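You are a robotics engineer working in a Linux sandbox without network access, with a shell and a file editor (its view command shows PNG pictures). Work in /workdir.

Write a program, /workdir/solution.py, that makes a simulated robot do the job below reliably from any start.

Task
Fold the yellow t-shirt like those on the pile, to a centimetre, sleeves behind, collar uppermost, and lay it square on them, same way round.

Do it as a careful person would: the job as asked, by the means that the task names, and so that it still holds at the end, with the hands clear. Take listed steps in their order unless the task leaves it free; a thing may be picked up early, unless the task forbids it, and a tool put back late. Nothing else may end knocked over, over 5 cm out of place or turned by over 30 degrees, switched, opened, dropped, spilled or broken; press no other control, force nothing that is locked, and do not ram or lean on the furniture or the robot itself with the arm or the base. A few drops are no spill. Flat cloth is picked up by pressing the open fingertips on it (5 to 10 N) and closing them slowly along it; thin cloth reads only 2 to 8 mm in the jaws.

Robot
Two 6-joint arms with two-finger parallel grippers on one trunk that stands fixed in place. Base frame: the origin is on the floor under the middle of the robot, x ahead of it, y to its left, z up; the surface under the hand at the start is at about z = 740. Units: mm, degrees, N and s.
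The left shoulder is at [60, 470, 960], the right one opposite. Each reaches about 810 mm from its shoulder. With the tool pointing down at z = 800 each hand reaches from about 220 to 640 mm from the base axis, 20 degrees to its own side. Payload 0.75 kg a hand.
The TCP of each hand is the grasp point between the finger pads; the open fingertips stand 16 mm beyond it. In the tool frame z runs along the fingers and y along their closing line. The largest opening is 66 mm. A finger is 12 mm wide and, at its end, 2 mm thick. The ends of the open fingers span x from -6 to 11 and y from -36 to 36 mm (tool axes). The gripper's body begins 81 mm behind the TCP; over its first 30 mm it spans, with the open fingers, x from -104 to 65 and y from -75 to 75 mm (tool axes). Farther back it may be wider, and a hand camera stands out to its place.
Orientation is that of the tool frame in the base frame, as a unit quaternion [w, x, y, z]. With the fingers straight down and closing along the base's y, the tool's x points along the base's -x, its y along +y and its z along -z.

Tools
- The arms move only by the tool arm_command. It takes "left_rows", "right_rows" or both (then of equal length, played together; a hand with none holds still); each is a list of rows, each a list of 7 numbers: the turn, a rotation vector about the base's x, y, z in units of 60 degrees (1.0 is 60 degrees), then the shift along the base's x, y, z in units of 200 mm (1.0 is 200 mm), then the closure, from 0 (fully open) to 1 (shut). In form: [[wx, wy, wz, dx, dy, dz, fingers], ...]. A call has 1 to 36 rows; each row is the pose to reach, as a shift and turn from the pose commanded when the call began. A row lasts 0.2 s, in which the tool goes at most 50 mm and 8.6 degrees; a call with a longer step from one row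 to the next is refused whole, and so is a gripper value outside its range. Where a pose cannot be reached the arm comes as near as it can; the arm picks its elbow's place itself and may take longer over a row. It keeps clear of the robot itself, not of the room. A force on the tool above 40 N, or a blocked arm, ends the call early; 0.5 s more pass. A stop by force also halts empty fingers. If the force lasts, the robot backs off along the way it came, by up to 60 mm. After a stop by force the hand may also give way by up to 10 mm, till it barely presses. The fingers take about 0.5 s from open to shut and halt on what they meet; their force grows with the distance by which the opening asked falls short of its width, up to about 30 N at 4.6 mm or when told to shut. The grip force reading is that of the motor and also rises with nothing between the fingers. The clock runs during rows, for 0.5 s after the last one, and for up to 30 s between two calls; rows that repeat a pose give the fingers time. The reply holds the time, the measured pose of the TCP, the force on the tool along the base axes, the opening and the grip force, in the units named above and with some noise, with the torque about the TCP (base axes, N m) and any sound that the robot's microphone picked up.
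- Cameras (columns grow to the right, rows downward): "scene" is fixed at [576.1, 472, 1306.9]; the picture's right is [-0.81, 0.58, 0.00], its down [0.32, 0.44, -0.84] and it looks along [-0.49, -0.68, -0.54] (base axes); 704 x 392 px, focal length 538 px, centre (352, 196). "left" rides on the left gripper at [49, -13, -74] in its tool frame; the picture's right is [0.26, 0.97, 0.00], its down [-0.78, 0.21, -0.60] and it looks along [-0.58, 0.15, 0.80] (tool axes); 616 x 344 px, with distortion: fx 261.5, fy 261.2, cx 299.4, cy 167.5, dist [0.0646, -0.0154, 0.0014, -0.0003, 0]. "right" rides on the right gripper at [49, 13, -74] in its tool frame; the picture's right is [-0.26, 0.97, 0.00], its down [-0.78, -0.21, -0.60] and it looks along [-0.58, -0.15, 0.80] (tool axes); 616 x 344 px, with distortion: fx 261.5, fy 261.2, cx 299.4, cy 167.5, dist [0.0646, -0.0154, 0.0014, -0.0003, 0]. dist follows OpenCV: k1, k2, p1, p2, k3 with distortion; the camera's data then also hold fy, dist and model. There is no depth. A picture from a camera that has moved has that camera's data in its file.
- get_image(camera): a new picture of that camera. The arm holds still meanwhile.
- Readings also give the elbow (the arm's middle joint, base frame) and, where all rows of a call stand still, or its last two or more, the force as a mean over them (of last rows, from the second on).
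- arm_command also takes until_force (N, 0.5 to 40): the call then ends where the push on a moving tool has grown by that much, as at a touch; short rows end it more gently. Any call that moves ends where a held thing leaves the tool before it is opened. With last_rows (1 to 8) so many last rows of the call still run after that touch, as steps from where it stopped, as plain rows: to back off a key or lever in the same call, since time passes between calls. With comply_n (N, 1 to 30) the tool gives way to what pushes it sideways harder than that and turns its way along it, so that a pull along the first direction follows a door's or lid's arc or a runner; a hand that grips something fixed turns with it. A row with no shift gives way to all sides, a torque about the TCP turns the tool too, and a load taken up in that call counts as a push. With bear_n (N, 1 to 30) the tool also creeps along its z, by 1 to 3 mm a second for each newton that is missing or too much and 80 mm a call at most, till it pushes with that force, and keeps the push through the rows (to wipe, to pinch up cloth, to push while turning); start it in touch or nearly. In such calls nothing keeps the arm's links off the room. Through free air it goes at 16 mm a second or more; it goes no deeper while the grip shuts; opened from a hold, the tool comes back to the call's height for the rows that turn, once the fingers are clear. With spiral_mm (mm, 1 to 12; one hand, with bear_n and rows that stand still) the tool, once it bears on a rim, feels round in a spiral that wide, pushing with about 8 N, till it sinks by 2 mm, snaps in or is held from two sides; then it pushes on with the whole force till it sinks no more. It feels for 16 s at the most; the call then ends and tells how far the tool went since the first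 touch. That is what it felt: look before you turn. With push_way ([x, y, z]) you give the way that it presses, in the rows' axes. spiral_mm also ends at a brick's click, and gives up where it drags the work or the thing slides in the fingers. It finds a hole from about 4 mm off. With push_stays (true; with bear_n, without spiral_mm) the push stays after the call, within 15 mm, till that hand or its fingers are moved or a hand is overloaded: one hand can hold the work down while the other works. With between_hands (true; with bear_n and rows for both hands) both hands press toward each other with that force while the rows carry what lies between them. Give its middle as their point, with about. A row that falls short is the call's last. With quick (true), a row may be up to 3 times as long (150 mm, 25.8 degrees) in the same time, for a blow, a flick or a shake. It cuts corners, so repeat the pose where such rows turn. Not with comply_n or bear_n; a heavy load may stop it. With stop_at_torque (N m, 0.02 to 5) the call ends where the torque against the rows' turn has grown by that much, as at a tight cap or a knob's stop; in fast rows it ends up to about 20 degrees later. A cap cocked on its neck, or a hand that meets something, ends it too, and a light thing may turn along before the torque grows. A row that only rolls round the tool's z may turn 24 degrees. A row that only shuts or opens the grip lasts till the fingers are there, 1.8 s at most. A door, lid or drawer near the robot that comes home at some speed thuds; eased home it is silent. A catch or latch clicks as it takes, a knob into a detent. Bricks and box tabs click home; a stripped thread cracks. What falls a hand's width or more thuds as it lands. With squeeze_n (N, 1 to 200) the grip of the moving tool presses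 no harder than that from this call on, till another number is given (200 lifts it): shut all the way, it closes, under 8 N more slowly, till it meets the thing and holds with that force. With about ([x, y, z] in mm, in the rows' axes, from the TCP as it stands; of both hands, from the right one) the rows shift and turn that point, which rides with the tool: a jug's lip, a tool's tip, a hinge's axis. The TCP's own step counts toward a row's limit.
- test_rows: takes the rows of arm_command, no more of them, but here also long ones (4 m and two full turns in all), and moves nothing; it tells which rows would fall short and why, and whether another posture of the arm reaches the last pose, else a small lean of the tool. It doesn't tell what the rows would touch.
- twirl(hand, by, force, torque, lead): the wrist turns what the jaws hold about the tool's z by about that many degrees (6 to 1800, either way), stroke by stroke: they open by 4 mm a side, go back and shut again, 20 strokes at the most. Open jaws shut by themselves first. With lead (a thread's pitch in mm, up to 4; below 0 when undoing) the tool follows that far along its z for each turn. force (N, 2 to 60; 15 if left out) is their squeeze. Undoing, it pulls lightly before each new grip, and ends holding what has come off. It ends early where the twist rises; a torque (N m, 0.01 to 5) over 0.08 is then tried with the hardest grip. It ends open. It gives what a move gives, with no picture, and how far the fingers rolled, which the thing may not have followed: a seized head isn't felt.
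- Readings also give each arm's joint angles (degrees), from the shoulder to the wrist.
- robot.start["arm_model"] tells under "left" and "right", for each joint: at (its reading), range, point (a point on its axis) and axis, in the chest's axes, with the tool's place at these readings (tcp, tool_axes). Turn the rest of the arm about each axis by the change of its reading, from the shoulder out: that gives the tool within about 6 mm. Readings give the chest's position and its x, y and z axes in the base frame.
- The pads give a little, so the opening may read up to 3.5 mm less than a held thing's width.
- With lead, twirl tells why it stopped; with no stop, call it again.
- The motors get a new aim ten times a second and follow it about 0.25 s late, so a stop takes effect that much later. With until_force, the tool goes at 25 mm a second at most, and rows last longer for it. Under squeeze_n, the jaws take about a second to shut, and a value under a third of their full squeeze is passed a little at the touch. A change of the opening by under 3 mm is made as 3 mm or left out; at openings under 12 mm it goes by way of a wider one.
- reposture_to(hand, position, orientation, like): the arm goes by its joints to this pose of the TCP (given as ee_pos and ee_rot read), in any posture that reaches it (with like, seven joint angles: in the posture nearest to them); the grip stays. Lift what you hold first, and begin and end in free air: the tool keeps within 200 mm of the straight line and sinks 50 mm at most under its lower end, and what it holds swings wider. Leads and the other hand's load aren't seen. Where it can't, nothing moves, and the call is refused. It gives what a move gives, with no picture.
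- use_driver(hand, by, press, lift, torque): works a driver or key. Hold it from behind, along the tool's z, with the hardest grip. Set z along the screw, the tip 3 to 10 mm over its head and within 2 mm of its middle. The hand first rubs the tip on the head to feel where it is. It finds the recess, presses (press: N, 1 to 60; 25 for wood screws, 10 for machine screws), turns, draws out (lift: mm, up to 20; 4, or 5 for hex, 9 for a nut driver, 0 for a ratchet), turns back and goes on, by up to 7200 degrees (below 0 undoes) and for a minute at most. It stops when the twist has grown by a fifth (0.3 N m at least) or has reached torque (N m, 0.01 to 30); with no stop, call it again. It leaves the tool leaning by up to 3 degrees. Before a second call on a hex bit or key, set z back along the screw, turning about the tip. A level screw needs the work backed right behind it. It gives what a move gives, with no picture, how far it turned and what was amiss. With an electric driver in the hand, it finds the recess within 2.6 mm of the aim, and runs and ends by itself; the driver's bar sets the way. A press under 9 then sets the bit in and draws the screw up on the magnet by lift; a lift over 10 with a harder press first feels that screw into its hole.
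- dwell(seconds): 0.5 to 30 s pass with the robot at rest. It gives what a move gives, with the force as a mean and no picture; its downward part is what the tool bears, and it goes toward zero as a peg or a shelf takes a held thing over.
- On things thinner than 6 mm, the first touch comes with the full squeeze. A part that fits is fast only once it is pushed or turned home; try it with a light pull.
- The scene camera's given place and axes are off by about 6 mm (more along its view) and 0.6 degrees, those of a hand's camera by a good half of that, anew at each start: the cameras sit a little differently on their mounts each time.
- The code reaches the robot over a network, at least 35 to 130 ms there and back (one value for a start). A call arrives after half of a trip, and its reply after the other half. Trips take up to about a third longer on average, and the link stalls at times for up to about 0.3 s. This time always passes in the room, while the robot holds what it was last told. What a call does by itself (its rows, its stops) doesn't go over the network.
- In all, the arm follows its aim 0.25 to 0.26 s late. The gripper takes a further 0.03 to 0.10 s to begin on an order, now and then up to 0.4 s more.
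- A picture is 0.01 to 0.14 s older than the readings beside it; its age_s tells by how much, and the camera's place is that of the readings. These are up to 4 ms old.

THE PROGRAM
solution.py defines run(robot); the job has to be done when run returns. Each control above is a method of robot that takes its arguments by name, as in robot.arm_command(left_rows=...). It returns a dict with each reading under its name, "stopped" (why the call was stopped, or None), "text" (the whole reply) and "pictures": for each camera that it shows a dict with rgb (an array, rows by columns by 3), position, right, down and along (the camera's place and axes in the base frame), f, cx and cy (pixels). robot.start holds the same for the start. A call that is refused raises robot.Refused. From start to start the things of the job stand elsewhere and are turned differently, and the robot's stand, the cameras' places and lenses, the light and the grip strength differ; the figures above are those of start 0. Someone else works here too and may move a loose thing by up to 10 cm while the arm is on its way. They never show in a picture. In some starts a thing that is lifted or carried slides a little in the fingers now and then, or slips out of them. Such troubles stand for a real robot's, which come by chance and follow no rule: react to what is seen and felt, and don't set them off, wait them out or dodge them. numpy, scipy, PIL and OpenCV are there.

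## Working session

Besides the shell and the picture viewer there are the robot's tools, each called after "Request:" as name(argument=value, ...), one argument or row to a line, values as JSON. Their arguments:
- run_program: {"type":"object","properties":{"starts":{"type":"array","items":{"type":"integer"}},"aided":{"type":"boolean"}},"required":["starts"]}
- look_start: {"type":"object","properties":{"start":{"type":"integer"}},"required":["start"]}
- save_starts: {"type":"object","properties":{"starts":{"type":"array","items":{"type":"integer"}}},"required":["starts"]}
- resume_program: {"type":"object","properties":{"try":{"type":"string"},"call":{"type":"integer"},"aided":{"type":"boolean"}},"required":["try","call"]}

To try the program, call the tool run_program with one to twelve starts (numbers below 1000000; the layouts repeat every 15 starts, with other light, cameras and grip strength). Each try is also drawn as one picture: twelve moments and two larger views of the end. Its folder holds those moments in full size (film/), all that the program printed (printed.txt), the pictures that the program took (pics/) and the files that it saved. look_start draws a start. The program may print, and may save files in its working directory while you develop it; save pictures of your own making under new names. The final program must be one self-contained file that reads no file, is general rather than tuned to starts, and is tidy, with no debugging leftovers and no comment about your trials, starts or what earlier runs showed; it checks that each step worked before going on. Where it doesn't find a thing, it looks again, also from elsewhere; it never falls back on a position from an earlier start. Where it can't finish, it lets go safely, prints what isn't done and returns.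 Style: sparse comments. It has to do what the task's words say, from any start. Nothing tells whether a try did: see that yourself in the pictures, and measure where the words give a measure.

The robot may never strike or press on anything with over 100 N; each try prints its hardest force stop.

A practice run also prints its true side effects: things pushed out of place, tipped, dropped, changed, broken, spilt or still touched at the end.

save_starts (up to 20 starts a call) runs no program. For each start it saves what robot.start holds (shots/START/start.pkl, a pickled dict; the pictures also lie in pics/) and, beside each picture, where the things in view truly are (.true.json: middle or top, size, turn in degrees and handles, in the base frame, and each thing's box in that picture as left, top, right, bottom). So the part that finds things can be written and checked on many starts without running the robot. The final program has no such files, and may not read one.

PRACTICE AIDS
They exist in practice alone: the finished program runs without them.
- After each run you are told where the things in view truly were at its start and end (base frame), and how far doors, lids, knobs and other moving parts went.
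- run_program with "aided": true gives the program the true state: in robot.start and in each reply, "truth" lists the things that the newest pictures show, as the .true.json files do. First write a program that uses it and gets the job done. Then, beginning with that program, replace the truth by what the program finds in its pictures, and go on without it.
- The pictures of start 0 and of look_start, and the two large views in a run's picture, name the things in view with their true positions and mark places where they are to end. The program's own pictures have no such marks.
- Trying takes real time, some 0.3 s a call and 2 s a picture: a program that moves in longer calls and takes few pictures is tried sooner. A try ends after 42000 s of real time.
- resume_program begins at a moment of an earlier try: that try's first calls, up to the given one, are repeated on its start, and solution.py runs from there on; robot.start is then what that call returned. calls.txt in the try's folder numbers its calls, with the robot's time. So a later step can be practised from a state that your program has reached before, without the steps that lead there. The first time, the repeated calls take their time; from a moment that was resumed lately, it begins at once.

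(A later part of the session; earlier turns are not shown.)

```bash
cd /workdir; cat src/see.py src/shape.py
```

```text
class Grid:
    """A map of a level plane, seen from above: rows run along x, columns along y."""

    def __init__(self, low, high, step):
        self.low, self.step = np.array(low, float), step
        self.xy = np.stack(np.meshgrid(*(np.arange(a, b, step) for a, b in zip(low, high)), indexing="ij"), -1)
        self.shape = self.xy.shape[:2]

    def points(self, height):
        return np.dstack([self.xy, np.full(self.shape, TABLE + height)])

    def place(self, cells):
        return self.low + self.step * np.asarray(cells, float)

    def cells(self, xy):
        return (np.asarray(xy, float) - self.low) / self.step

    def sample(self, image, xy, outside=0.0):
        cells = np.moveaxis(self.cells(xy), -1, 0)
        values = ndimage.map_coordinates(image, cells.reshape(2, -1), output=float, order=1, cval=outside)
        return values.reshape(cells.shape[1:])

    def draw(self, polygon):
        image = np.zeros(self.shape, np.uint8)
        cv2.fillPoly(image, [np.round(16 * self.cells(polygon)[:, ::-1]).astype(np.int32)], 1, shift=4)
        return image > 0


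class View:
    """One picture. Its camera's pose is the given one, corrected by basis @ errors."""

    ERRORS = {"left": slice(0, 12), "right": slice(12, 24), "scene": slice(24, 30)}
    SPREAD = np.array(([1.2, 0.5, 0.5, 2.5, 2.0, 2.5] + [0.3] * 3 + [2.0] * 3) * 2 + [0.5] * 3 + [5.0] * 3)

    def __init__(self, camera, picture, arm=None, hand_pose=None):
        self.camera, self.rgb = camera, picture["rgb"]
        self.focal = np.array([picture["f"], picture.get("fy", picture["f"])])
        self.centre = np.array([picture["cx"], picture["cy"]])
        self.dist = np.array(picture.get("dist", np.zeros(5)), float)
        self.given = np.stack([picture[k] for k in ("right", "down", "along")], 1), np.array(picture["position"])
        block = np.eye(6)
        if arm:
            axes, points, _ = arm.chain(*hand_pose)
            joints = np.vstack([axes.T, np.radians(np.cross(axes, self.given[1] - points)).T])
            block = np.hstack([joints, np.kron(np.eye(2), hand_pose[1])])
        self.basis = np.zeros((6, len(self.SPREAD)))
        self.basis[:, self.ERRORS[camera]] = block
        self.R, self.eye = self.given

    def colours(self):
        return Colours(self)

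    def correct(self, errors):
        change = self.basis @ errors
        self.R, self.eye = turn(change[:3]) @ self.given[0], self.given[1] + change[3:]
        return self

    def project(self, points):
        local = ((points - self.eye) @ self.R).astype(np.float32)
        x, y = np.moveaxis(local[..., :2] / np.maximum(local[..., 2:], 1e-3), -1, 0)
        r2 = np.minimum(x * x + y * y, 3)
        k1, k2, p1, p2, k3 = self.dist
        scale = 1 + r2 * (k1 + r2 * (k2 + r2 * k3))
        u = x * scale + 2 * p1 * x * y + p2 * (r2 + 2 * x * x)
        v = y * scale + 2 * p2 * x * y + p1 * (r2 + 2 * y * y)
        return np.where(r2[..., None] < 3, np.stack([u, v], -1) * self.focal + self.centre, -99).astype(np.float32)

    def warp(self, image, points):
        return cv2.remap(image, self.project(points), None, cv2.INTER_LINEAR)

    def steepness(self, points):
        return unit(self.eye - points)[..., 2]

    def grain(self, grid):
        """The bare table's grain laid out on grid, and where it is seen."""
        rgb = cv2.GaussianBlur(self.rgb.astype(np.float32), (0, 0), 0.7) + 3
        warmth, light = np.log(rgb[..., 0] / rgb[..., 2]), rgb.mean(-1)
        bright = light > 0.55 * np.percentile(light, 85)
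        usual = np.median(warmth[bright & (np.abs(warmth) < 0.5)])
        bare = cv2.erode(np.float32(bright & (warmth > usual - 0.15) & (warmth < usual + 0.45)), np.ones((7, 7)))
        points = grid.points(0)
        signal, bare = np.moveaxis(self.warp(np.dstack([warmth - 0.5 * np.log(light), bare]), points), -1, 0)
        seen = np.float32((bare > 0.99) & (self.steepness(points) > 0.43))
        fine, coarse = (blur(signal * seen, s) / (blur(seen, s) + 1e-6) for s in (0.8, 4))
        return np.clip(fine - coarse, -0.08, 0.08) * seen, seen


def blur(image, sigma):
    return cv2.GaussianBlur(np.asarray(image, np.float32), (0, 0), sigma)


def match_grain(first, second, reach, least, half=20):
    """Cells of the first map and the cells of the second that show the same patch of table."""
    (a, seen_a), (b, seen_b) = first, second
    cover = np.minimum(*(cv2.blur(seen, (2 * half, 2 * half)) for seen in (seen_a, seen_b)))
    b = np.pad(b, reach)
    found = []
    for i, j in half * (1 + np.argwhere(cover[half:-half:half, half:-half:half] > 0.75)):
        score = cv2.matchTemplate(b[i - half:i + half + 2 * reach, j - half:j + half + 2 * reach],
                                  a[i - half:i + half, j - half:j + half], cv2.TM_CCORR_NORMED)
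        p, q = np.unravel_index(score.argmax(), score.shape)
        if score[p, q] > least and 0 < min(p, q) and max(p, q) < 2 * reach:
            nudge = [(s[0] - s[2]) / (2 * (s[0] + s[2]) - 4 * s[1] - 1e-9)
                     for s in (score[p - 1:p + 2, q], score[p, q - 1:q + 2])]
            found.append([[i, j], [i + p - reach + nudge[0], j + q - reach + nudge[1]]])
    return np.reshape(found, (-1, 2, 2)) - 0.5


def calibrate(views, errors):
    """Joint and camera errors that make all views agree on the table's grain, and the hands that saw little of it."""
    grid = Grid((180, -640), (820, 640), 2.0)
    basis = np.array([v.basis for v in views])
    for reach, least in ((30, 0.5), (24, 0.5), (18, 0.5), (14, 0.55), (6, 0.6), (3, 0.65)):
        maps = [v.correct(errors).grain(grid) for v in views]
        index, rays = [], []
        for pair in itertools.combinations(range(len(views)), 2):
            for cells in match_grain(maps[pair[0]], maps[pair[1]], reach, least):
                index.append(pair)
                rays.append([(at(grid.place(c), 0) - views[k].eye) @ views[k].R for k, c in zip(pair, cells)])
        if len(index) < 20:
            return errors, HANDS
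        index, rays = np.array(index), np.array(rays)
        for step in range(20):
            for v in views:
                v.correct(errors)
            eyes = np.array([v.eye for v in views])[index]
            sight = np.einsum("nkij,nkj->nki", np.array([v.R for v in views])[index], rays)
            sight *= (TABLE - eyes[..., 2:]) / sight[..., 2:]
            # The grain runs along y, so a match tells less in that direction.
            weights = np.array([1.0, 0.5])
            gap = np.diff((eyes + sight)[..., :2], axis=1)[:, 0] * weights
            moves = np.concatenate([np.radians(np.cross(np.eye(3), sight[:, :, None])),
                                    np.broadcast_to(np.eye(3), (*index.shape, 3, 3))], 2)
            moves = (moves - moves[..., 2:] * (sight / sight[..., 2:])[:, :, None])[..., :2] * weights
            slope = np.diff(np.einsum("nkmi,nkmp->nkip", moves, basis[index]), axis=1)[:, 0]
            trust = 0.3 / (1 + (gap ** 2).sum(1) / max(1.0, reach * 0.8 ** step) ** 2)
            normal = np.einsum("n,nip,niq->pq", trust, slope, slope, optimize=True) + np.diag(View.SPREAD ** -2)
            pull = np.einsum("n,nip,ni->p", trust, slope, gap) + errors / View.SPREAD ** 2
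            errors = errors - np.linalg.solve(normal, pull)
    for v in views:
        v.correct(errors)
    agreed = index[np.linalg.norm(gap, axis=1) < 2]
    note("cal", [sum(views[k].camera == hand for k in agreed.ravel()) for hand in HANDS])  #D
    return errors, [hand for hand in HANDS if sum(views[k].camera == hand for k in agreed.ravel()) < 150]


class Colours:
    """What the pixels of a view show, judged against the bare table's colour."""

    def __init__(self, view):
        rgb = blur(view.rgb, 0.6) + 4
        light = rgb.mean(-1)
        bare = (light > 0.7 * np.percentile(light, 90)) & (np.ptp(np.log(rgb), axis=-1) < 0.45)
        white = np.percentile(rgb[bare] if bare.any() else rgb.reshape(-1, 3), 60, axis=0)
        glare = np.clip((white.min() - 240) / 15, 0, 1)
        pale, clipped = glare * (rgb[..., 0] > 235), (rgb[..., 2] > 250) & (glare > 0.65)
        rgb /= white
        r, g, b = np.moveaxis(np.log(rgb), -1, 0)
        self.yellow, self.red = np.float32((np.maximum(r, g) - b) * (1 + 0.8 * pale)), r - g
        self.blue = b - np.where(clipped, r, np.maximum(r, g))
        self.tinted = np.maximum(abs(r - b), abs(2 * g - r - b))
        soft = blur(rgb, 1.0)
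        # The robot is dark grey and reaches in from the picture's border, unlike the shaded sides of the pile.
        dark = soft.max(-1) < 0.45 + 0.15 * glare
        grey = np.median(soft[dark], axis=0) if dark.any() else np.ones(3)
        dark = np.uint8(dark & (np.ptp(soft / grey, axis=-1) * grey.mean() < 0.09))
        fine, bulk = (cv2.morphologyEx(dark, cv2.MORPH_OPEN, np.ones((size, size))) for size in (5, 13))
        bulk &= ~ndimage.binary_fill_holes(bulk == 0)
        robot = fine & cv2.dilate(bulk, np.ones((35, 35)))
        self.clear = cv2.erode(np.float32(1 - robot), np.ones((9, 9)), borderValue=0)


MAP = Grid((130, -640), (830, 640), 2.0)


def carve(views, height, colour):
    """The least that any view shows of a colour at that height over each cell; nan where none sees the cell."""
    points = MAP.points(height)
    least = np.full(MAP.shape, np.nan, np.float32)
    for view in views:
        layers = np.dstack([getattr(view.colours, colour), view.colours.clear])
        value, clear = np.moveaxis(view.warp(layers, points), -1, 0)
        least = np.fmin(least, np.where((clear > 0.99) & (view.steepness(points) > 0.5), value, np.nan))
    return least


def depth_map(mask):
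    """How far each cell lies inside the mask; below zero outside."""
    inner, outer = (ndimage.distance_transform_edt(m) - 0.5 for m in (mask, ~mask))
    return np.float32(MAP.step * np.where(mask, inner, -outer))


class Frame:
    """Axes on the table: the first along angle, the second to its left."""

    def __init__(self, origin, angle):
        self.origin, self.angle = np.array(origin, float), angle
        self.axes = np.array([heading(angle), heading(angle + 90)])

    def __call__(self, local):
        return self.origin + np.asarray(local, float) @ self.axes

    def local(self, xy):
        return (np.asarray(xy, float) - self.origin) @ self.axes.T


class Shape:
    """The largest patch of a colour."""

    def __init__(self, views, heights, colour, level):
        signal = np.fmax.reduce([carve(views, height, colour) for height in np.ravel(heights)])
        self.views, self.seen = views, ~np.isnan(signal)
        nearest = ndimage.distance_transform_edt(~self.seen, return_distances=False, return_indices=True)
        labels, count = ndimage.label(ndimage.binary_opening(signal[tuple(nearest)] > level, iterations=2))
        sizes = np.bincount(labels[self.seen], minlength=count + 1)[1:]
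        if not count or sizes.max() * MAP.step ** 2 < 3000:
            raise Trouble(f"no {colour} shirt is in sight")
        self.mask = ndimage.binary_fill_holes(labels == 1 + sizes.argmax())
        self.middle, self.field = MAP.xy[self.mask & self.seen].mean(0), depth_map(self.mask)
        rim = max(cv2.findContours(np.uint8(self.mask), cv2.RETR_EXTERNAL, cv2.CHAIN_APPROX_NONE)[0], key=len)
        self.rim = MAP.place(rim[:, 0, ::-1])
        self.in_view = np.mean(self.seen[rim[:, 0, 1], rim[:, 0, 0]])

    def depth(self, xy):
        """How far inside the outline the points lie."""
        return MAP.sample(self.field, xy, -99)

    def edge(self, frame, across, way):
        """How far the outline reaches along a direction of the frame, on lines at the given offsets across it."""
        steps, way = np.arange(-450, 450, 0.5), np.array(way, float)
        lines = np.multiply.outer(across, np.abs(way[::-1]))[..., None, :] + steps[:, None] * way
        inside = self.depth(frame(lines)) > 0
        met, reach = inside.any(-1), steps[-1 - np.argmax(inside[..., ::-1], -1)]
        if met.mean() < 0.6:
            raise Trouble("the shirt doesn't lie where it should")
        return np.where(met, reach, reach.min())[()]

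    def fit(self, points, frame):
        """The frame near the given one that puts points on the outline, and their mean distance from it."""
        points = points[MAP.sample(np.float32(self.seen), frame(points)) > 0.5]
        if len(points) < 12:
            return frame, np.inf

        def gaps(p):
            return self.depth(Frame(p[:2], p[2])(points))
        best = optimize.least_squares(gaps, [*frame.origin, frame.angle], loss="soft_l1", f_scale=3,
                                      x_scale=[1, 1, 0.3])
        return Frame(best.x[:2], wrap(best.x[2])), np.abs(best.fun).mean()

    def print_area(self):
        """How much of the red print on the chest shows."""
        return np.sum((carve(self.views, 10, "red") > 0.75) & self.mask) * MAP.step ** 2


def trace(corners, step=8.0):
    """Points along a polyline and along its mirror image."""
    corners = np.array(corners, float)
    half = np.vstack([np.linspace(a, b, max(2, int(np.linalg.norm(b - a) / step)))
                      for a, b in zip(corners, corners[1:])])
    return np.vstack([half, half * [1, -1]])


# Outlines of this kind of shirt: flat from the collar on, its body from the hem, and folded about its middle.
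LENGTH = 385.0
SHOULDER = (25, 47, 115, 222), (10, 0, 40, 95)
COLLAR = trace([(12, 0), (10, 25), (0, 47), (13, 69)], 4)
FLAT = np.vstack([trace([(12, 0), (10, 25), (0, 47), (40, 115)]), trace([(190, 143), (370, 144)]),
                  trace([(384, 120), (384, 0)])])
BODY = np.vstack([trace([(-130, 144), (-15, 144)]), trace([(0, 130), (0, 0)])])
FOLDED = trace([(90, 0), (92, 30), (94, 47), (79, 73), (62, 86), (10, 85), (-70, 80), (-89, 69), (-95, 0)])


def find_shirt(views, height=4.0):
    return Shape(views, height, "yellow", 0.6)


def find_pile(views):
    return Shape(views, 45, "blue", 0.15)


class Sighting:
    """The shirt's outline in one view, to be compared with the shirt as other cameras see it."""

    def __init__(self, view, shirt, height):
        yellow, points = carve([view], height, "yellow"), MAP.points(height)
        inside, outside = (ndimage.binary_opening(mask, iterations=2) for mask in (yellow > 0.6, yellow < 0.6))
        rim = inside & ndimage.binary_dilation(outside) & shirt.seen & (shirt.field > -70)
        self.rays = (points[rim & (view.steepness(points) > 0.75)][::4] - view.eye) @ view.R
        self.view, self.shirt, self.height = view, shirt, height

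    def gaps(self, errors):
        view = self.view.correct(errors)
        sight = self.rays @ view.R.T
        return self.shirt.depth(view.eye[:2] + sight[:, :2] * (TABLE + self.height - view.eye[2]) / sight[:, 2:])


def match_outlines(sightings, errors):
    """Joint and camera errors that make the sightings agree, for cameras to which the table looks plain white."""
    free = np.unique(np.r_[tuple(View.ERRORS[s.view.camera] for s in sightings)])
    errors = errors.copy()

    def misfit(values):
        errors[free] = values
        # One view shows a little more cloth than several agree on, so only the differences of the gaps count.
        gaps = np.concatenate([g - g.mean() for g in (s.gaps(errors) for s in sightings) if len(g)] + [[0]])
        return np.append(values / View.SPREAD[free], 0.3 * np.sign(gaps) * np.sqrt(np.log1p((gaps / 4) ** 2)))
    errors[free] = optimize.least_squares(misfit, errors[free], x_scale=View.SPREAD[free], max_nfev=40).x
    return errors


def cuffs(shirt, askew=False):
    """For each hand a pinch (spot, heading, gap) on the end of cloth that sticks out on its side."""
    rim = shirt.rim
    spans = np.abs(rim[:, None, 1] - rim[:, 1])
    if spans.max() < 300:
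        spans = np.linalg.norm(rim[:, None] - rim, axis=-1)
    ends = sorted(rim[list(np.unravel_index(spans.argmax(), spans.shape))], key=lambda end: -end[1])
    if askew:
        # A shirt laid out by a cuff and a corner of its hem has the other cuff farthest off the line between them.
        corner = rim[np.abs((rim - ends[0]) @ heading(bearing(ends[0] - ends[1]) + 90)).argmax()]
        ends[np.linalg.norm(ends - corner, axis=1).argmin()] = corner
    found = {}
    for hand, end in zip(HANDS, ends):
        out = SIDE[hand] * unit(ends[0] - ends[1])
        near = rim[np.linalg.norm(rim - end, axis=1) < 50] - end
        ring = near[np.linalg.norm(near, axis=1) > 46]
        along = unit(ring[np.argmax(ring @ out)])
        # A blunt end is gathered along its edge, a narrow one is straddled.
        if along @ out > -0.46:
            found[hand] = end + 25 * along - 12 * unit(out - (out @ along) * along), bearing(along), 42
        else:
            across = heading(bearing(out) + 90)
            chord = near[near @ out > -16] @ across
            found[hand] = end - 17 * out + across * (chord.min() + chord.max()) / 2, bearing(across), 62
    return found
```

```bash
cd /workdir; cat src/prim.py src/push.py
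```

```text
def upright(arm, tip, across, lean=0.0, room=12.0):
    """A reachable tool pose whose fingertips are level and close along the heading across."""
    out = bearing(tip - arm.shoulder)
    yaw = out + wrap(2 * (across + 90 - out)) / 2
    for deg in sorted(np.arange(-24, 48, 2.0), key=lambda deg: max(deg - lean, 3 * (lean - deg))):
        if arm.room(tip, tool(yaw, deg)) >= room:
            return tool(yaw, deg)
    return arm.reachable(tip, tool(yaw, 30 * np.cos(np.radians(yaw - out))), room)


def travel(rig, goals):
    """Goes through free air, rolling each wrist the way round that its limits allow. An idle hand keeps aside."""
    def roll(arm, tip, R):
        return wrap(bearing(R[:, 1]) - 90 - bearing(tip - arm.shoulder))

    paths = {}
    for h in HANDS:
        tip, R, *closure = goals.get(h, (at((330, SIDE[h] * 380), 300), tool(-SIDE[h] * 20)))
        arm, (tip0, R0) = rig.arms[h], rig.goal[h]
        middle = (tip + tip0) / 2
        middle[2] = max(tip[2], tip0[2])
        Q = turn(turn_between(R0, R) / 2) @ R0
        if abs(roll(arm, tip, R) - roll(arm, tip0, R0)) > 130:
            Q = tool(bearing(middle - arm.shoulder) + (roll(arm, tip, R) + roll(arm, tip0, R0)) / 2)
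        paths[h] = [(middle, Q, *closure), (tip, R)]
    rig.follow(paths)
    rig.resync()


class Grip:
    """A pinch of cloth. The inner finger stands at spot while the outer one sweeps inward to it, or both meet there."""

    def __init__(self, arm, spot, inward, gap=38.0, lean=0.0, dip=1.0, centred=False):
        self.arm, self.spot, self.angle, self.gap = arm, np.array(spot, float), inward, gap
        self.sweep = heading(inward) * (0 if centred else 0.5)
        self.R = turn(-dip * np.append(heading(inward + 90), 0)) @ upright(arm, at(spot, 0), inward, lean)

    def tip(self, opening, height):
        """Where the hand is when its lower fingertip is at that height."""
        lowest = abs(self.R[2, 1]) * opening / 2 + 6 * abs(self.R[2, 0])
        return at(self.spot - self.sweep * opening, height + lowest)


def pinch(rig, grips, rows=3):
    """Presses the open fingertips on the cloth, closes them along it and lifts it a little."""
    travel(rig, {h: (g.tip(g.gap, 130), g.R, 1 - g.gap / JAW) for h, g in grips.items()})
    rig.follow({h: [(g.tip(g.gap, 45),)] for h, g in grips.items()}, 30)
    rig.take_up_error(grips)
    for h in grips:
        sag = rig.goal[h][0][2] - rig.tip(h)[2]
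        rig.trim[h][2] = np.clip(sag - np.clip(sag / 2, -4, 4), -25, 25)
    rig.follow({h: [(g.tip(g.gap, z),) for z in (18, 4, -5, -5)] for h, g in grips.items()})
    paths = {}
    for h, g in grips.items():
        low = -5 + np.clip((rig.force(h)[2] - 9) / 2.5, -3, 8)
        paths[h] = [(g.tip(opening, low), turn([0, 0, 0.6 * (-1) ** i]) @ g.R, 1 - opening / JAW)
                    for i, opening in enumerate(np.linspace(g.gap, 0, rows + 1)[1:])]
        paths[h] += [(g.tip(0, z), g.R) for z in (low + 1, low + 3, low + 11, 28)]
    try:
        rig.follow(paths)
    except Trouble as why:
        print(f"pinch: {why}; closing with less pressure")
        rig.follow({h: [(rig.tip(h) + up * UP, None, 1) for up in (5, 6, 7, 25)] for h in grips})
    rig.forget_error()
    for h in grips:
        if not rig.holds(h):
            raise Trouble(f"the {h} hand caught no cloth")


def arc(start, R0, end, R, rise, land, count=8):
    """Waypoints of half an ellipse over the table."""
    spin = turn_between(R0, R)
    return [(at(start + (end - start) * (1 - np.cos(a)) / 2, 28 + (land - 28) * a / np.pi + rise * np.sin(a)),
             turn(a / np.pi * spin) @ R0) for a in np.linspace(0, np.pi, count + 2)[1:-1]]


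def let_go(rig, ends, height, brush):
    """Opens the jaws at their ends (place, heading, tool pose) and strokes the pinched cloth down along the heading."""
    steps = ((0, 0, 1), (6, 0, 0.8), (13, 0, 0.6), (13 + 10 * brush, 1, 0.6), (13 + 24 * brush, 6, 0.6),
             (13 + 28 * brush, 45, 0.6), (13 + 28 * brush, 90, 0.6))
    rig.take_up_error(ends)
    rig.follow({h: [(at(end + ahead * heading(way), height + up), R, closure) for ahead, up, closure in steps]
                for h, (end, way, R) in ends.items()})
    rig.forget_error()


def peer(arm, target, yaw, tilt=10.0, distance=350.0):
    """The open hand's pose that shows target between its fingers, from at least tilt off the vertical."""
    poses = []
    for deg in np.arange(tilt, tilt + 21, 4):
        R = tool(yaw, deg - 29) @ turn([0, 0, 15 * arm.side])
        poses.append((target - distance * unit(R @ [-49, 13 * arm.side, 90]), R, 0))
    return max(poses, key=lambda pose: min(arm.room(*pose[:2]), 8))


def look(rig, poses):
    travel(rig, poses)
    return [rig.view(h) for h in poses]


def survey(rig, F, middle=190.0, end=100.0, height=4.0):
    """The shirt as seen from both sides and from above its near end."""
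    arms = rig.arms
    views = look(rig, {h: peer(arms[h], at(F((middle, SIDE[h] * 40)), 0), F.angle - 90 * SIDE[h], 24, 370)
                       for h in HANDS})
    near, far = HANDS if F((end, 0))[1] > -40 else HANDS[::-1]
    views += look(rig, {near: peer(arms[near], at(F((end, 0)), 0), F.angle, 8, 340),
                        far: peer(arms[far], at(F((end + 30, SIDE[far] * 170)), 0), F.angle - 60 * SIDE[far], 28, 380)})
    return find_shirt(rig.realign(views, height), height)


HALF = np.array([99.5, 90.0])
GYRATION = 63.0
PUSH_LEAN = 21.0
STAND_OFF = 28.0


def spin(deg):
    return np.exp(1j * np.radians(deg))


def pairs(z):
    return np.stack([np.real(z), np.imag(z)], -1)


@functools.cache
def strokes():
    """Straight strokes of a fingertip against the pile, in the pile's axes, with the shift and turn they give."""
    side, offset, slant, length = np.array(list(itertools.product(
        range(0, 360, 90), range(-60, 61, 15), range(-30, 31, 10), (15, 25, 38, 55, 75, 100, 125))), float).T
    half = np.where(side % 180, HALF[1], HALF[0])
    touch, stroke = spin(side) * (1j * offset - half), spin(side + slant) * length
    shift, angle, stays = 0j, 0.0, True
    for _ in range(10):
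        step = stroke / 10 / spin(side + angle)
        ahead = step.real / (1 + (offset / GYRATION) ** 2)
        twist = -offset * ahead / GYRATION ** 2
        offset = offset + step.imag + twist * half
        shift, angle = shift + ahead * spin(side + angle), angle + np.degrees(twist)
        stays &= (abs(offset) < 62) & (abs(angle) < 35)
    return [a[stays] for a in (touch, stroke, side + angle / 2, shift, angle)]


def push_tilt(arm, tip, facing):
    """The tilt along the pushed side that brings tip into reach; nan where none will do."""
    wrist = (tip - complex(*arm.shoulder[:2])) / spin(facing) - arm.length * np.sin(np.radians(PUSH_LEAN))
    lack = np.maximum(abs(wrist.imag) - np.sqrt(np.maximum(575 ** 2 - wrist.real ** 2, 0)), 0) / arm.length
    possible = (lack < 0.5) & (abs(wrist.real) < 575) & (abs(wrist) > 200) & (abs(np.angle(wrist, deg=True)) < 150)
    return np.where(possible, np.degrees(np.arcsin(np.minimum(lack, 1))) * np.sign(wrist.imag), np.nan)


def plan_push(arms, pile, miss, clearance):
    """The first of a few strokes that bring miss(place, angle) down: hand, start, end, facing,
    and the pile's place and angle after it."""
    touch, stroke, facing, shift, angle = strokes()
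    rim = np.array([a * HALF[0] + 1j * b * HALF[1] for a in (-1, -0.5, 0, 0.5, 1) for b in (-1, -0.5, 0, 0.5, 1)
                    if 1 in (abs(a), abs(b))])
    place, turned, cost, first = np.array([complex(*pile.origin)]), np.array([pile.angle]), np.zeros(1), None
    least, nearest = min(8, clearance(pairs(place + rim * spin(turned))).min() - 2), min(318, pile.origin[0] - 4)
    best = (miss(place, turned)[0] * 12, None)
    for _ in range(4):
        place, turned, cost = place[:, None], turned[:, None], cost[:, None]
        start, way, face = place + touch * spin(turned), stroke * spin(turned), turned + facing
        back = start - STAND_OFF * spin(face)
        tilts = np.array([np.maximum(*(abs(push_tilt(arms[h], p, face)) for p in (back, start + way))) for h in HANDS])
        tilts = np.where(np.isnan(tilts), 1e4, tilts)
        cost = cost + 60 + 0.2 * abs(stroke) + 0.6 * abs(angle) + tilts.min(0)
        cost[(clearance(pairs(back)) < 20) | (clearance(pairs(start + way)) < 20) | (back.real < 275)] = 1e4
        before = place, turned
        place, turned = place + shift * spin(turned), turned + angle
        cost[place.real < nearest] = 1e4
        score = cost + 1.5 * miss(place, turned)
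        i, j = np.unravel_index(np.argsort(score, None)[:6000], score.shape)
        free = cost[i, j] < 1e4
        for u in (0.5, 1):
            middle = (before[0][i, 0] + u * shift[j] * spin(before[1][i, 0]))[:, None]
            free &= clearance(pairs(middle + rim * spin(before[1][i, 0] + u * angle[j])[:, None])).min(1) > least
        i, j = i[free], j[free]
        if not len(i):
            break
        if first is None:
            first = np.array([(HANDS[tilts[:, 0, k].argmin()], start[0, k], start[0, k] + way[0, k], face[0, k],
                               place[0, k], turned[0, k]) for k in j], object)
        else:
            first = first[i]
        place, turned, cost = place[i, j], turned[i, j], cost[i, j]
        total = cost + 12 * miss(place, turned)
        if total.min() < best[0]:
            best = total.min(), first[total.argmin()]
        cells = np.round([place.real / 16, place.imag / 16, turned / 6])
        keep = np.sort(np.unique(cells, axis=1, return_index=True)[1])[:120]
        place, turned, cost, first = place[keep], turned[keep], cost[keep], first[keep]
    return best[1]


def push(rig, hand, start, end, facing):
    """Strokes the lowest shirt of the pile with the shut fingers."""
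    arm, normal = rig.arms[hand], heading(facing)
    tilt = max((float(push_tilt(arm, p, facing)) for p in (start - STAND_OFF * spin(facing), end)), key=abs)
    R = turn(np.append(normal, 0) * tilt) @ tool(facing, PUSH_LEAN)
    start, end, height = pairs(start), pairs(end) + 2 * normal, 12 + 0.1 * abs(tilt)
    back = start - STAND_OFF * normal
    travel(rig, {hand: (at(back - 12 * normal, 140), R, 1)})
    rig.take_up_error([hand])
    rig.follow({hand: [(at(back, 26),)]})
    rig.take_up_error([hand])
    rig.trim[hand][2] = np.clip(26 + TABLE - rig.tip(hand)[2], -30, 30)
    rig.follow({hand: [(at(xy, height),) for xy in (back, back, start - 4 * normal, end, end)]}, 16)
    rig.follow({hand: [(at(end - 24 * normal, 16),), (at(end - 36 * normal, 140),)]})
    rig.forget_error()
```

```bash
cd /workdir; sed -n 1,260p src/job.py
```

```text
COLLAR_X = 250.0
PILE_TOP = 61.0
STACK_TOP = 75.0
# Half the width to which the sides are folded; they swell to the pile's width when the shirt is doubled over.
CREASE = 78.0
# A pinch at u from the collar is laid at MIRROR - u, which allows for the cloth that the fold takes up and drags along.
MIRROR = 453.0


class Job:
    def __init__(self, robot):
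        self.rig = Rig(robot)
        self.arms = self.rig.arms
        self.home = self.pile = self.shirt = None
        self.stacked, self.outline = False, FOLDED
        self.deeper = 0.0

    def retry(self, step, tries=3):
        """Does a step; if it goes wrong, lets go, looks again and repeats it with a deeper pinch."""
        for count in range(tries):
            self.deeper = 4.0 * count
            try:
                return step()
            except Trouble as why:
                print(f"{step.__name__}: {why}")
                self.release()
                if count == tries - 1:
                    raise Trouble(f"{step.__name__} failed") from why
                self.look_at_shirt()

    def release(self):
        """Sets down what the hands hold and lifts them clear."""
        rig, paths = self.rig, {}
        for h in HANDS:
            xy, height = rig.tip(h)[:2], rig.tip(h)[2] - TABLE
            floor = 25 + PILE_TOP * (self.pile is not None and np.abs(self.pile.local(xy)).max() < 150)
            low = min(height, floor) if rig.holds(h) else height
            paths[h] = [(at(xy, low),), (None, None, 0.5), (None,), (at(xy, max(low, 160)),)]
        try:
            rig.follow(paths)
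        except Trouble:
            rig.follow({h: [(rig.tip(h) + 60 * UP, None, 0.5)] for h in HANDS})

    # Looking

    def overview(self):
        """Views of the whole table, from new places until they show both the shirt and the pile."""
        views = []
        for x, y, lean in ((275, 330, -20), (400, 200, -20), (400, 480, -10)):
            views += look(self.rig, {h: (at((x, SIDE[h] * y), 340), tool(0, lean), 0) for h in HANDS})
            views.append(self.rig.view("scene"))
            try:
                return views, find_shirt(views, 10).middle, find_pile(views).middle
            except Trouble as why:
                print(why)
        raise Trouble("the shirt or the pile can't be found")

    def get_bearings(self):
        rig, left, right = self.rig, self.arms["left"], self.arms["right"]
        views, heap, pile = self.overview()
        heap, pile = at(heap, 20), at(pile, 60)
        for swing in (0, 30):
            views += look(rig, {"left": (at((480, 330), 280), tool(swing - 100, -15), 0),
                                "right": peer(right, pile, 90 - swing, 25, 300)})
            views += look(rig, {"left": peer(left, heap, -10 - swing, 5, 250),
                                "right": peer(right, pile, swing, 0, 260)})
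            views += look(rig, {h: peer(self.arms[h], heap, SIDE[h] * (swing - 90), 35, 280) for h in HANDS})
            errors, rig.dazzled = calibrate(views, rig.errors)
            if not rig.dazzled:
                break
        for h in rig.dazzled:
            errors[View.ERRORS[h]] = 0
        rig.adopt(errors)
        views = rig.realign([v.correct(errors) for v in views], 10)
        self.shirt, top = find_shirt(views[-4:], 10), find_pile([v for v in views if v.camera not in rig.dazzled])
        self.home = self.pile = self.fit_pile(top, -cv2.minAreaRect(np.float32(top.rim[:, ::-1]))[2], 0)[0]
        note("home", self.home.origin, self.home.angle)  #D
        tint, bare = carve(views, 0, "tinted"), (self.shirt.field < -30) & (top.field < -36)
        self.free, seen_free = (-depth_map(ndimage.binary_opening(blocked & bare, iterations=7))
                                for blocked in (~(tint < 0.3), tint > 0.3))
        lane = np.stack(np.meshgrid(np.arange(380, 680, 20), np.arange(-150, 151, 20)), -1)
        y = max(range(25, -40, -5), key=lambda y: min(MAP.sample(seen_free, lane + [0, y]).min(), 40))
        self.frame = self.place = Frame((COLLAR_X, y), 0)
        note("place", y)  #D

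    def look_at_shirt(self, middle=190.0, end=100.0, height=4.0):
        try:
            self.shirt = survey(self.rig, self.frame, middle, end, height)
            if self.shirt.in_view > 0.85:
                SPY.show()  #D
                return
            centre = self.shirt.middle
        except Trouble:
            centre = self.overview()[1]
        note("look again", centre)  #D
        self.shirt = survey(self.rig, Frame(centre, 0), 0, -60, height)

    def fit_pile(self, top, angle, trust=3.0):
        """The pile's frame, headed toward the collars, and how far its outline is from the expected one."""
        fits = [top.fit(self.outline, Frame(top.middle, angle + quarter)) for quarter in range(0, 360, 90)]
        return fits[0] if self.stacked or fits[0][1] < trust else min(fits, key=lambda fit: fit[1])

    def pile_views(self, centre):
        """More and more views of the pile from above."""
        arm, views = self.arms["right"], []
        for swing, distance in ((0, 320), (60, 380), (-50, 400)):
            yaw = bearing(centre - arm.shoulder[:2]) + swing
            views += look(self.rig, {"right": peer(arm, at(centre, 60), yaw, 12, distance)})
            yield views

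    def look_at_pile(self, guess):
        """Finds the pile near guess by its top shirt."""
        for views in self.pile_views(guess.origin):
            try:
                top = find_shirt(views, STACK_TOP) if self.stacked else find_pile(views)
            except Trouble:
                continue
            guess, gap = self.fit_pile(top, guess.angle)
            note("pile seen", guess.origin.round(), round(guess.angle), round(gap, 1), round(top.in_view, 2)); SPY.pile()  #D
            if top.in_view > (0.55 if len(views) > 2 else 0.75) and gap < (8 if self.stacked else 4):
                self.pile = guess
                return
        raise Trouble("the pile can't be made out")

    def follow_pile(self):
        """Looks at the pile again. If someone has moved it, that move stays."""
        before = self.pile
        self.look_at_pile(before)
        if np.linalg.norm(self.pile.origin - before.origin) > 30:
            self.home = Frame(self.home.origin + self.pile.origin - before.origin,
                              self.home.angle + self.pile.angle - before.angle)

    def body(self, tolerance=11.0):
        """The frame at the middle of the hem, if the shirt's body lies open and face down."""
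        shirt, E = self.shirt, Frame(self.shirt.middle, self.frame.angle)
        E, gap = shirt.fit(BODY, Frame(E((np.median(shirt.edge(E, [-60, 0, 60], (1, 0))), 0)), E.angle))
        note("hem", E.origin.round(), round(E.angle, 1), round(gap, 1), shirt.print_area())  #D
        if gap > tolerance or shirt.edge(E, 0, (-1, 0)) < 190 or shirt.print_area() > 300:
            raise Trouble("the shirt's body doesn't lie open and face down")
        return E

    # The pile

    def shift_pile(self, faults, nearer=0.25):
        """Slides the pile until none of faults(place, angle) is above zero, and tells the worst that is left."""
        def miss(place, angle):
            beyond = sum(np.maximum(fault + 10, 0) ** 2 for fault in faults(place, angle))
            return np.sqrt(beyond) + 0.04 * self.astray(place, angle) + nearer * np.maximum(np.real(place) - 430, 0)

        def worst():
            return max(faults(complex(*self.pile.origin), self.pile.angle))

        free = self.free if self.stacked else np.minimum(self.free, -self.shirt.field)
        if worst() > 0:
            self.follow_pile()
        for _ in range(7):
            plan = plan_push(self.arms, self.pile, miss, lambda xy: MAP.sample(free, xy)) if worst() > 0 else None
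            if plan is None:
                break
            note("push", *[np.round(p, 1) if not isinstance(p, str) else p for p in plan])  #D
            try:
                push(self.rig, *plan[:4])
            except Trouble as why:
                print(f"push: {why}")
                self.release()
            self.look_at_pile(Frame(pairs(plan[4]), plan[5]))
        note("SHIFTED", round(worst()))  #D
        return worst()

    def astray(self, place, angle):
        return np.hypot(abs(place - complex(*self.home.origin)), 1.4 * (angle - self.home.angle))

    def intrusion(self, place, angle):
        """How far the pile reaches into the room that the spread shirt needs."""
        reach = HALF[1] * abs(np.cos(np.radians(angle))) + HALF[0] * abs(np.sin(np.radians(angle)))
        return np.imag(place) + reach + 240 - self.place.origin[1]

    def clear_room(self):
        self.shift_pile(lambda place, angle: [self.intrusion(place, angle)])

    def fetch_pile(self):
        """Slides the pile to where both hands can lay the folded shirt on it."""
        G = self.packet()[0]
        shoulder = complex(*self.arms["left"].shoulder[:2])
        keep_off = [(complex(*G(p)), gap) for p, gap in (((-90, -64), 48), ((-20, -90), 15), ((80, -90), 15))]

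        def faults(place, angle):
            def distance(p):
                local = (p - place) / spin(angle)
                return np.hypot(np.maximum(abs(local.real) - HALF[0], 0), np.maximum(abs(local.imag) - HALF[1], 0))
            far, near, other = (place + spin(angle) * p for p in (120 + 66j, -90 + 66j, -90 - 66j))
            return [*(gap - distance(p) for p, gap in keep_off), abs(far - shoulder) - 755, abs(near - shoulder) - 735,
                    220 - np.minimum(np.real(near), np.real(other)), 2 * (abs(angle - 10) - 28)]
        if self.shift_pile(faults) > 40:
            raise Trouble("the pile can't be brought into reach of both hands")

    def return_pile(self):
        if self.home and self.shift_pile(lambda place, angle: [self.astray(place, angle) - 22], 0) > 18:
            raise Trouble("the pile isn't back in its place")

    # Laying the shirt flat

    def spread(self):
        """Lifts the shirt by both cuffs and lays it out toward the robot."""
        rig, centre = self.rig, at(self.shirt.middle, 20)
        views = look(rig, {h: peer(self.arms[h], centre, -90 * SIDE[h], 28, 340) for h in HANDS})
        self.shirt = find_shirt(views + look(rig, {"left": peer(self.arms["left"], centre, -10, 5, 330)}), 10)
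        grips = {h: Grip(self.arms[h], *cuff, 10, 0, centred=True)
                 for h, cuff in cuffs(self.shirt, askew=self.deeper > 4).items()}
        note("cuffs", [(g.spot.round(), round(g.angle), g.gap) for g in grips.values()])  #D
        pinch(rig, grips, 4)
        y = self.place.origin[1] + max(self.intrusion(complex(*self.pile.origin), self.pile.angle), 0)
        middle = np.mean([g.spot for g in grips.values()], axis=0)
        half = max(120, np.linalg.norm(grips["left"].spot - middle))
        shake = [(520, 185, 350 + dz) for dz in (-45, 0, -45, 0, -45, 0)] * (self.deeper > 0)
        way = [(520, 180, 350), *shake, *[(610, 188, 322)] * 2, (580, 188, 268), (350, 190, 60), (295, 190, 20)]
        rig.follow({h: [(at(middle + [0, s * half], 150), tool(-90 * s, 25)),
                        *((at((x, y + s * w), z),) for x, w, z in way), (None, None, 0.6),
                        (at((295, y + s * 205), 24), None, 0.4), (at((295, y + s * 215), 110),)]
                    for h, s in SIDE.items()})
        self.frame = self.place
        self.look_at_shirt()
        self.body(7)

    def draw(self, beyond=0.0):
        """Draws the shirt by the corners of its hem to its place for folding."""
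        E, grips, ends = self.body(), {}, {}
        for h, s in SIDE.items():
            w = self.shirt.edge(E, -24, (0, s)) - 20 - self.deeper
            grips[h] = Grip(self.arms[h], E((-24, s * w)), E.angle - 100 * s, 38 + self.deeper, 10)
        half = max(np.linalg.norm(grips["left"].spot - grips["right"].spot) / 2, 119 - self.deeper)
        for h, s in SIDE.items():
            end = self.place((LENGTH + beyond - 24, s * (half + 4)))
            ends[h] = end, 80 * s, upright(self.arms[h], at(end, 10), -100 * s, 10)
        pinch(self.rig, grips)
        self.rig.follow({h: [(at(end, 20), R)] for h, (end, _, R) in ends.items()}, 25)
        let_go(self.rig, ends, 12, 0.3)
        self.look_at_shirt(230, 150)
        self.body()

    def draw_out(self):
        self.draw(beyond=20)

    def turn_sleeves(self):
        """Turns the sleeves, which have come down flopped onto the back, over toward the robot."""
        E, grips, ends = self.body(), {}, {}
        crease = -self.shirt.edge(E, [-60, 0, 60], (-1, 0)).mean()
        if crease < -340:
            return
        for h, s in SIDE.items():
            span = self.shirt.edge(E, crease + np.arange(25, 90, 10), (0, s)).max()
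            w = min(160 + self.deeper, span - 14)
            u = self.shirt.edge(E, s * w, (1, 0))
            if u > crease + 110 and span > w + 20:
                w += 10
                u = self.shirt.edge(E, s * w, (1, 0))
            u = min(u, crease + 110) - 21 - self.deeper / 2
            grips[h] = Grip(self.arms[h], E((u, s * w)), E.angle + 180 + 15 * s, 36, 10)
```

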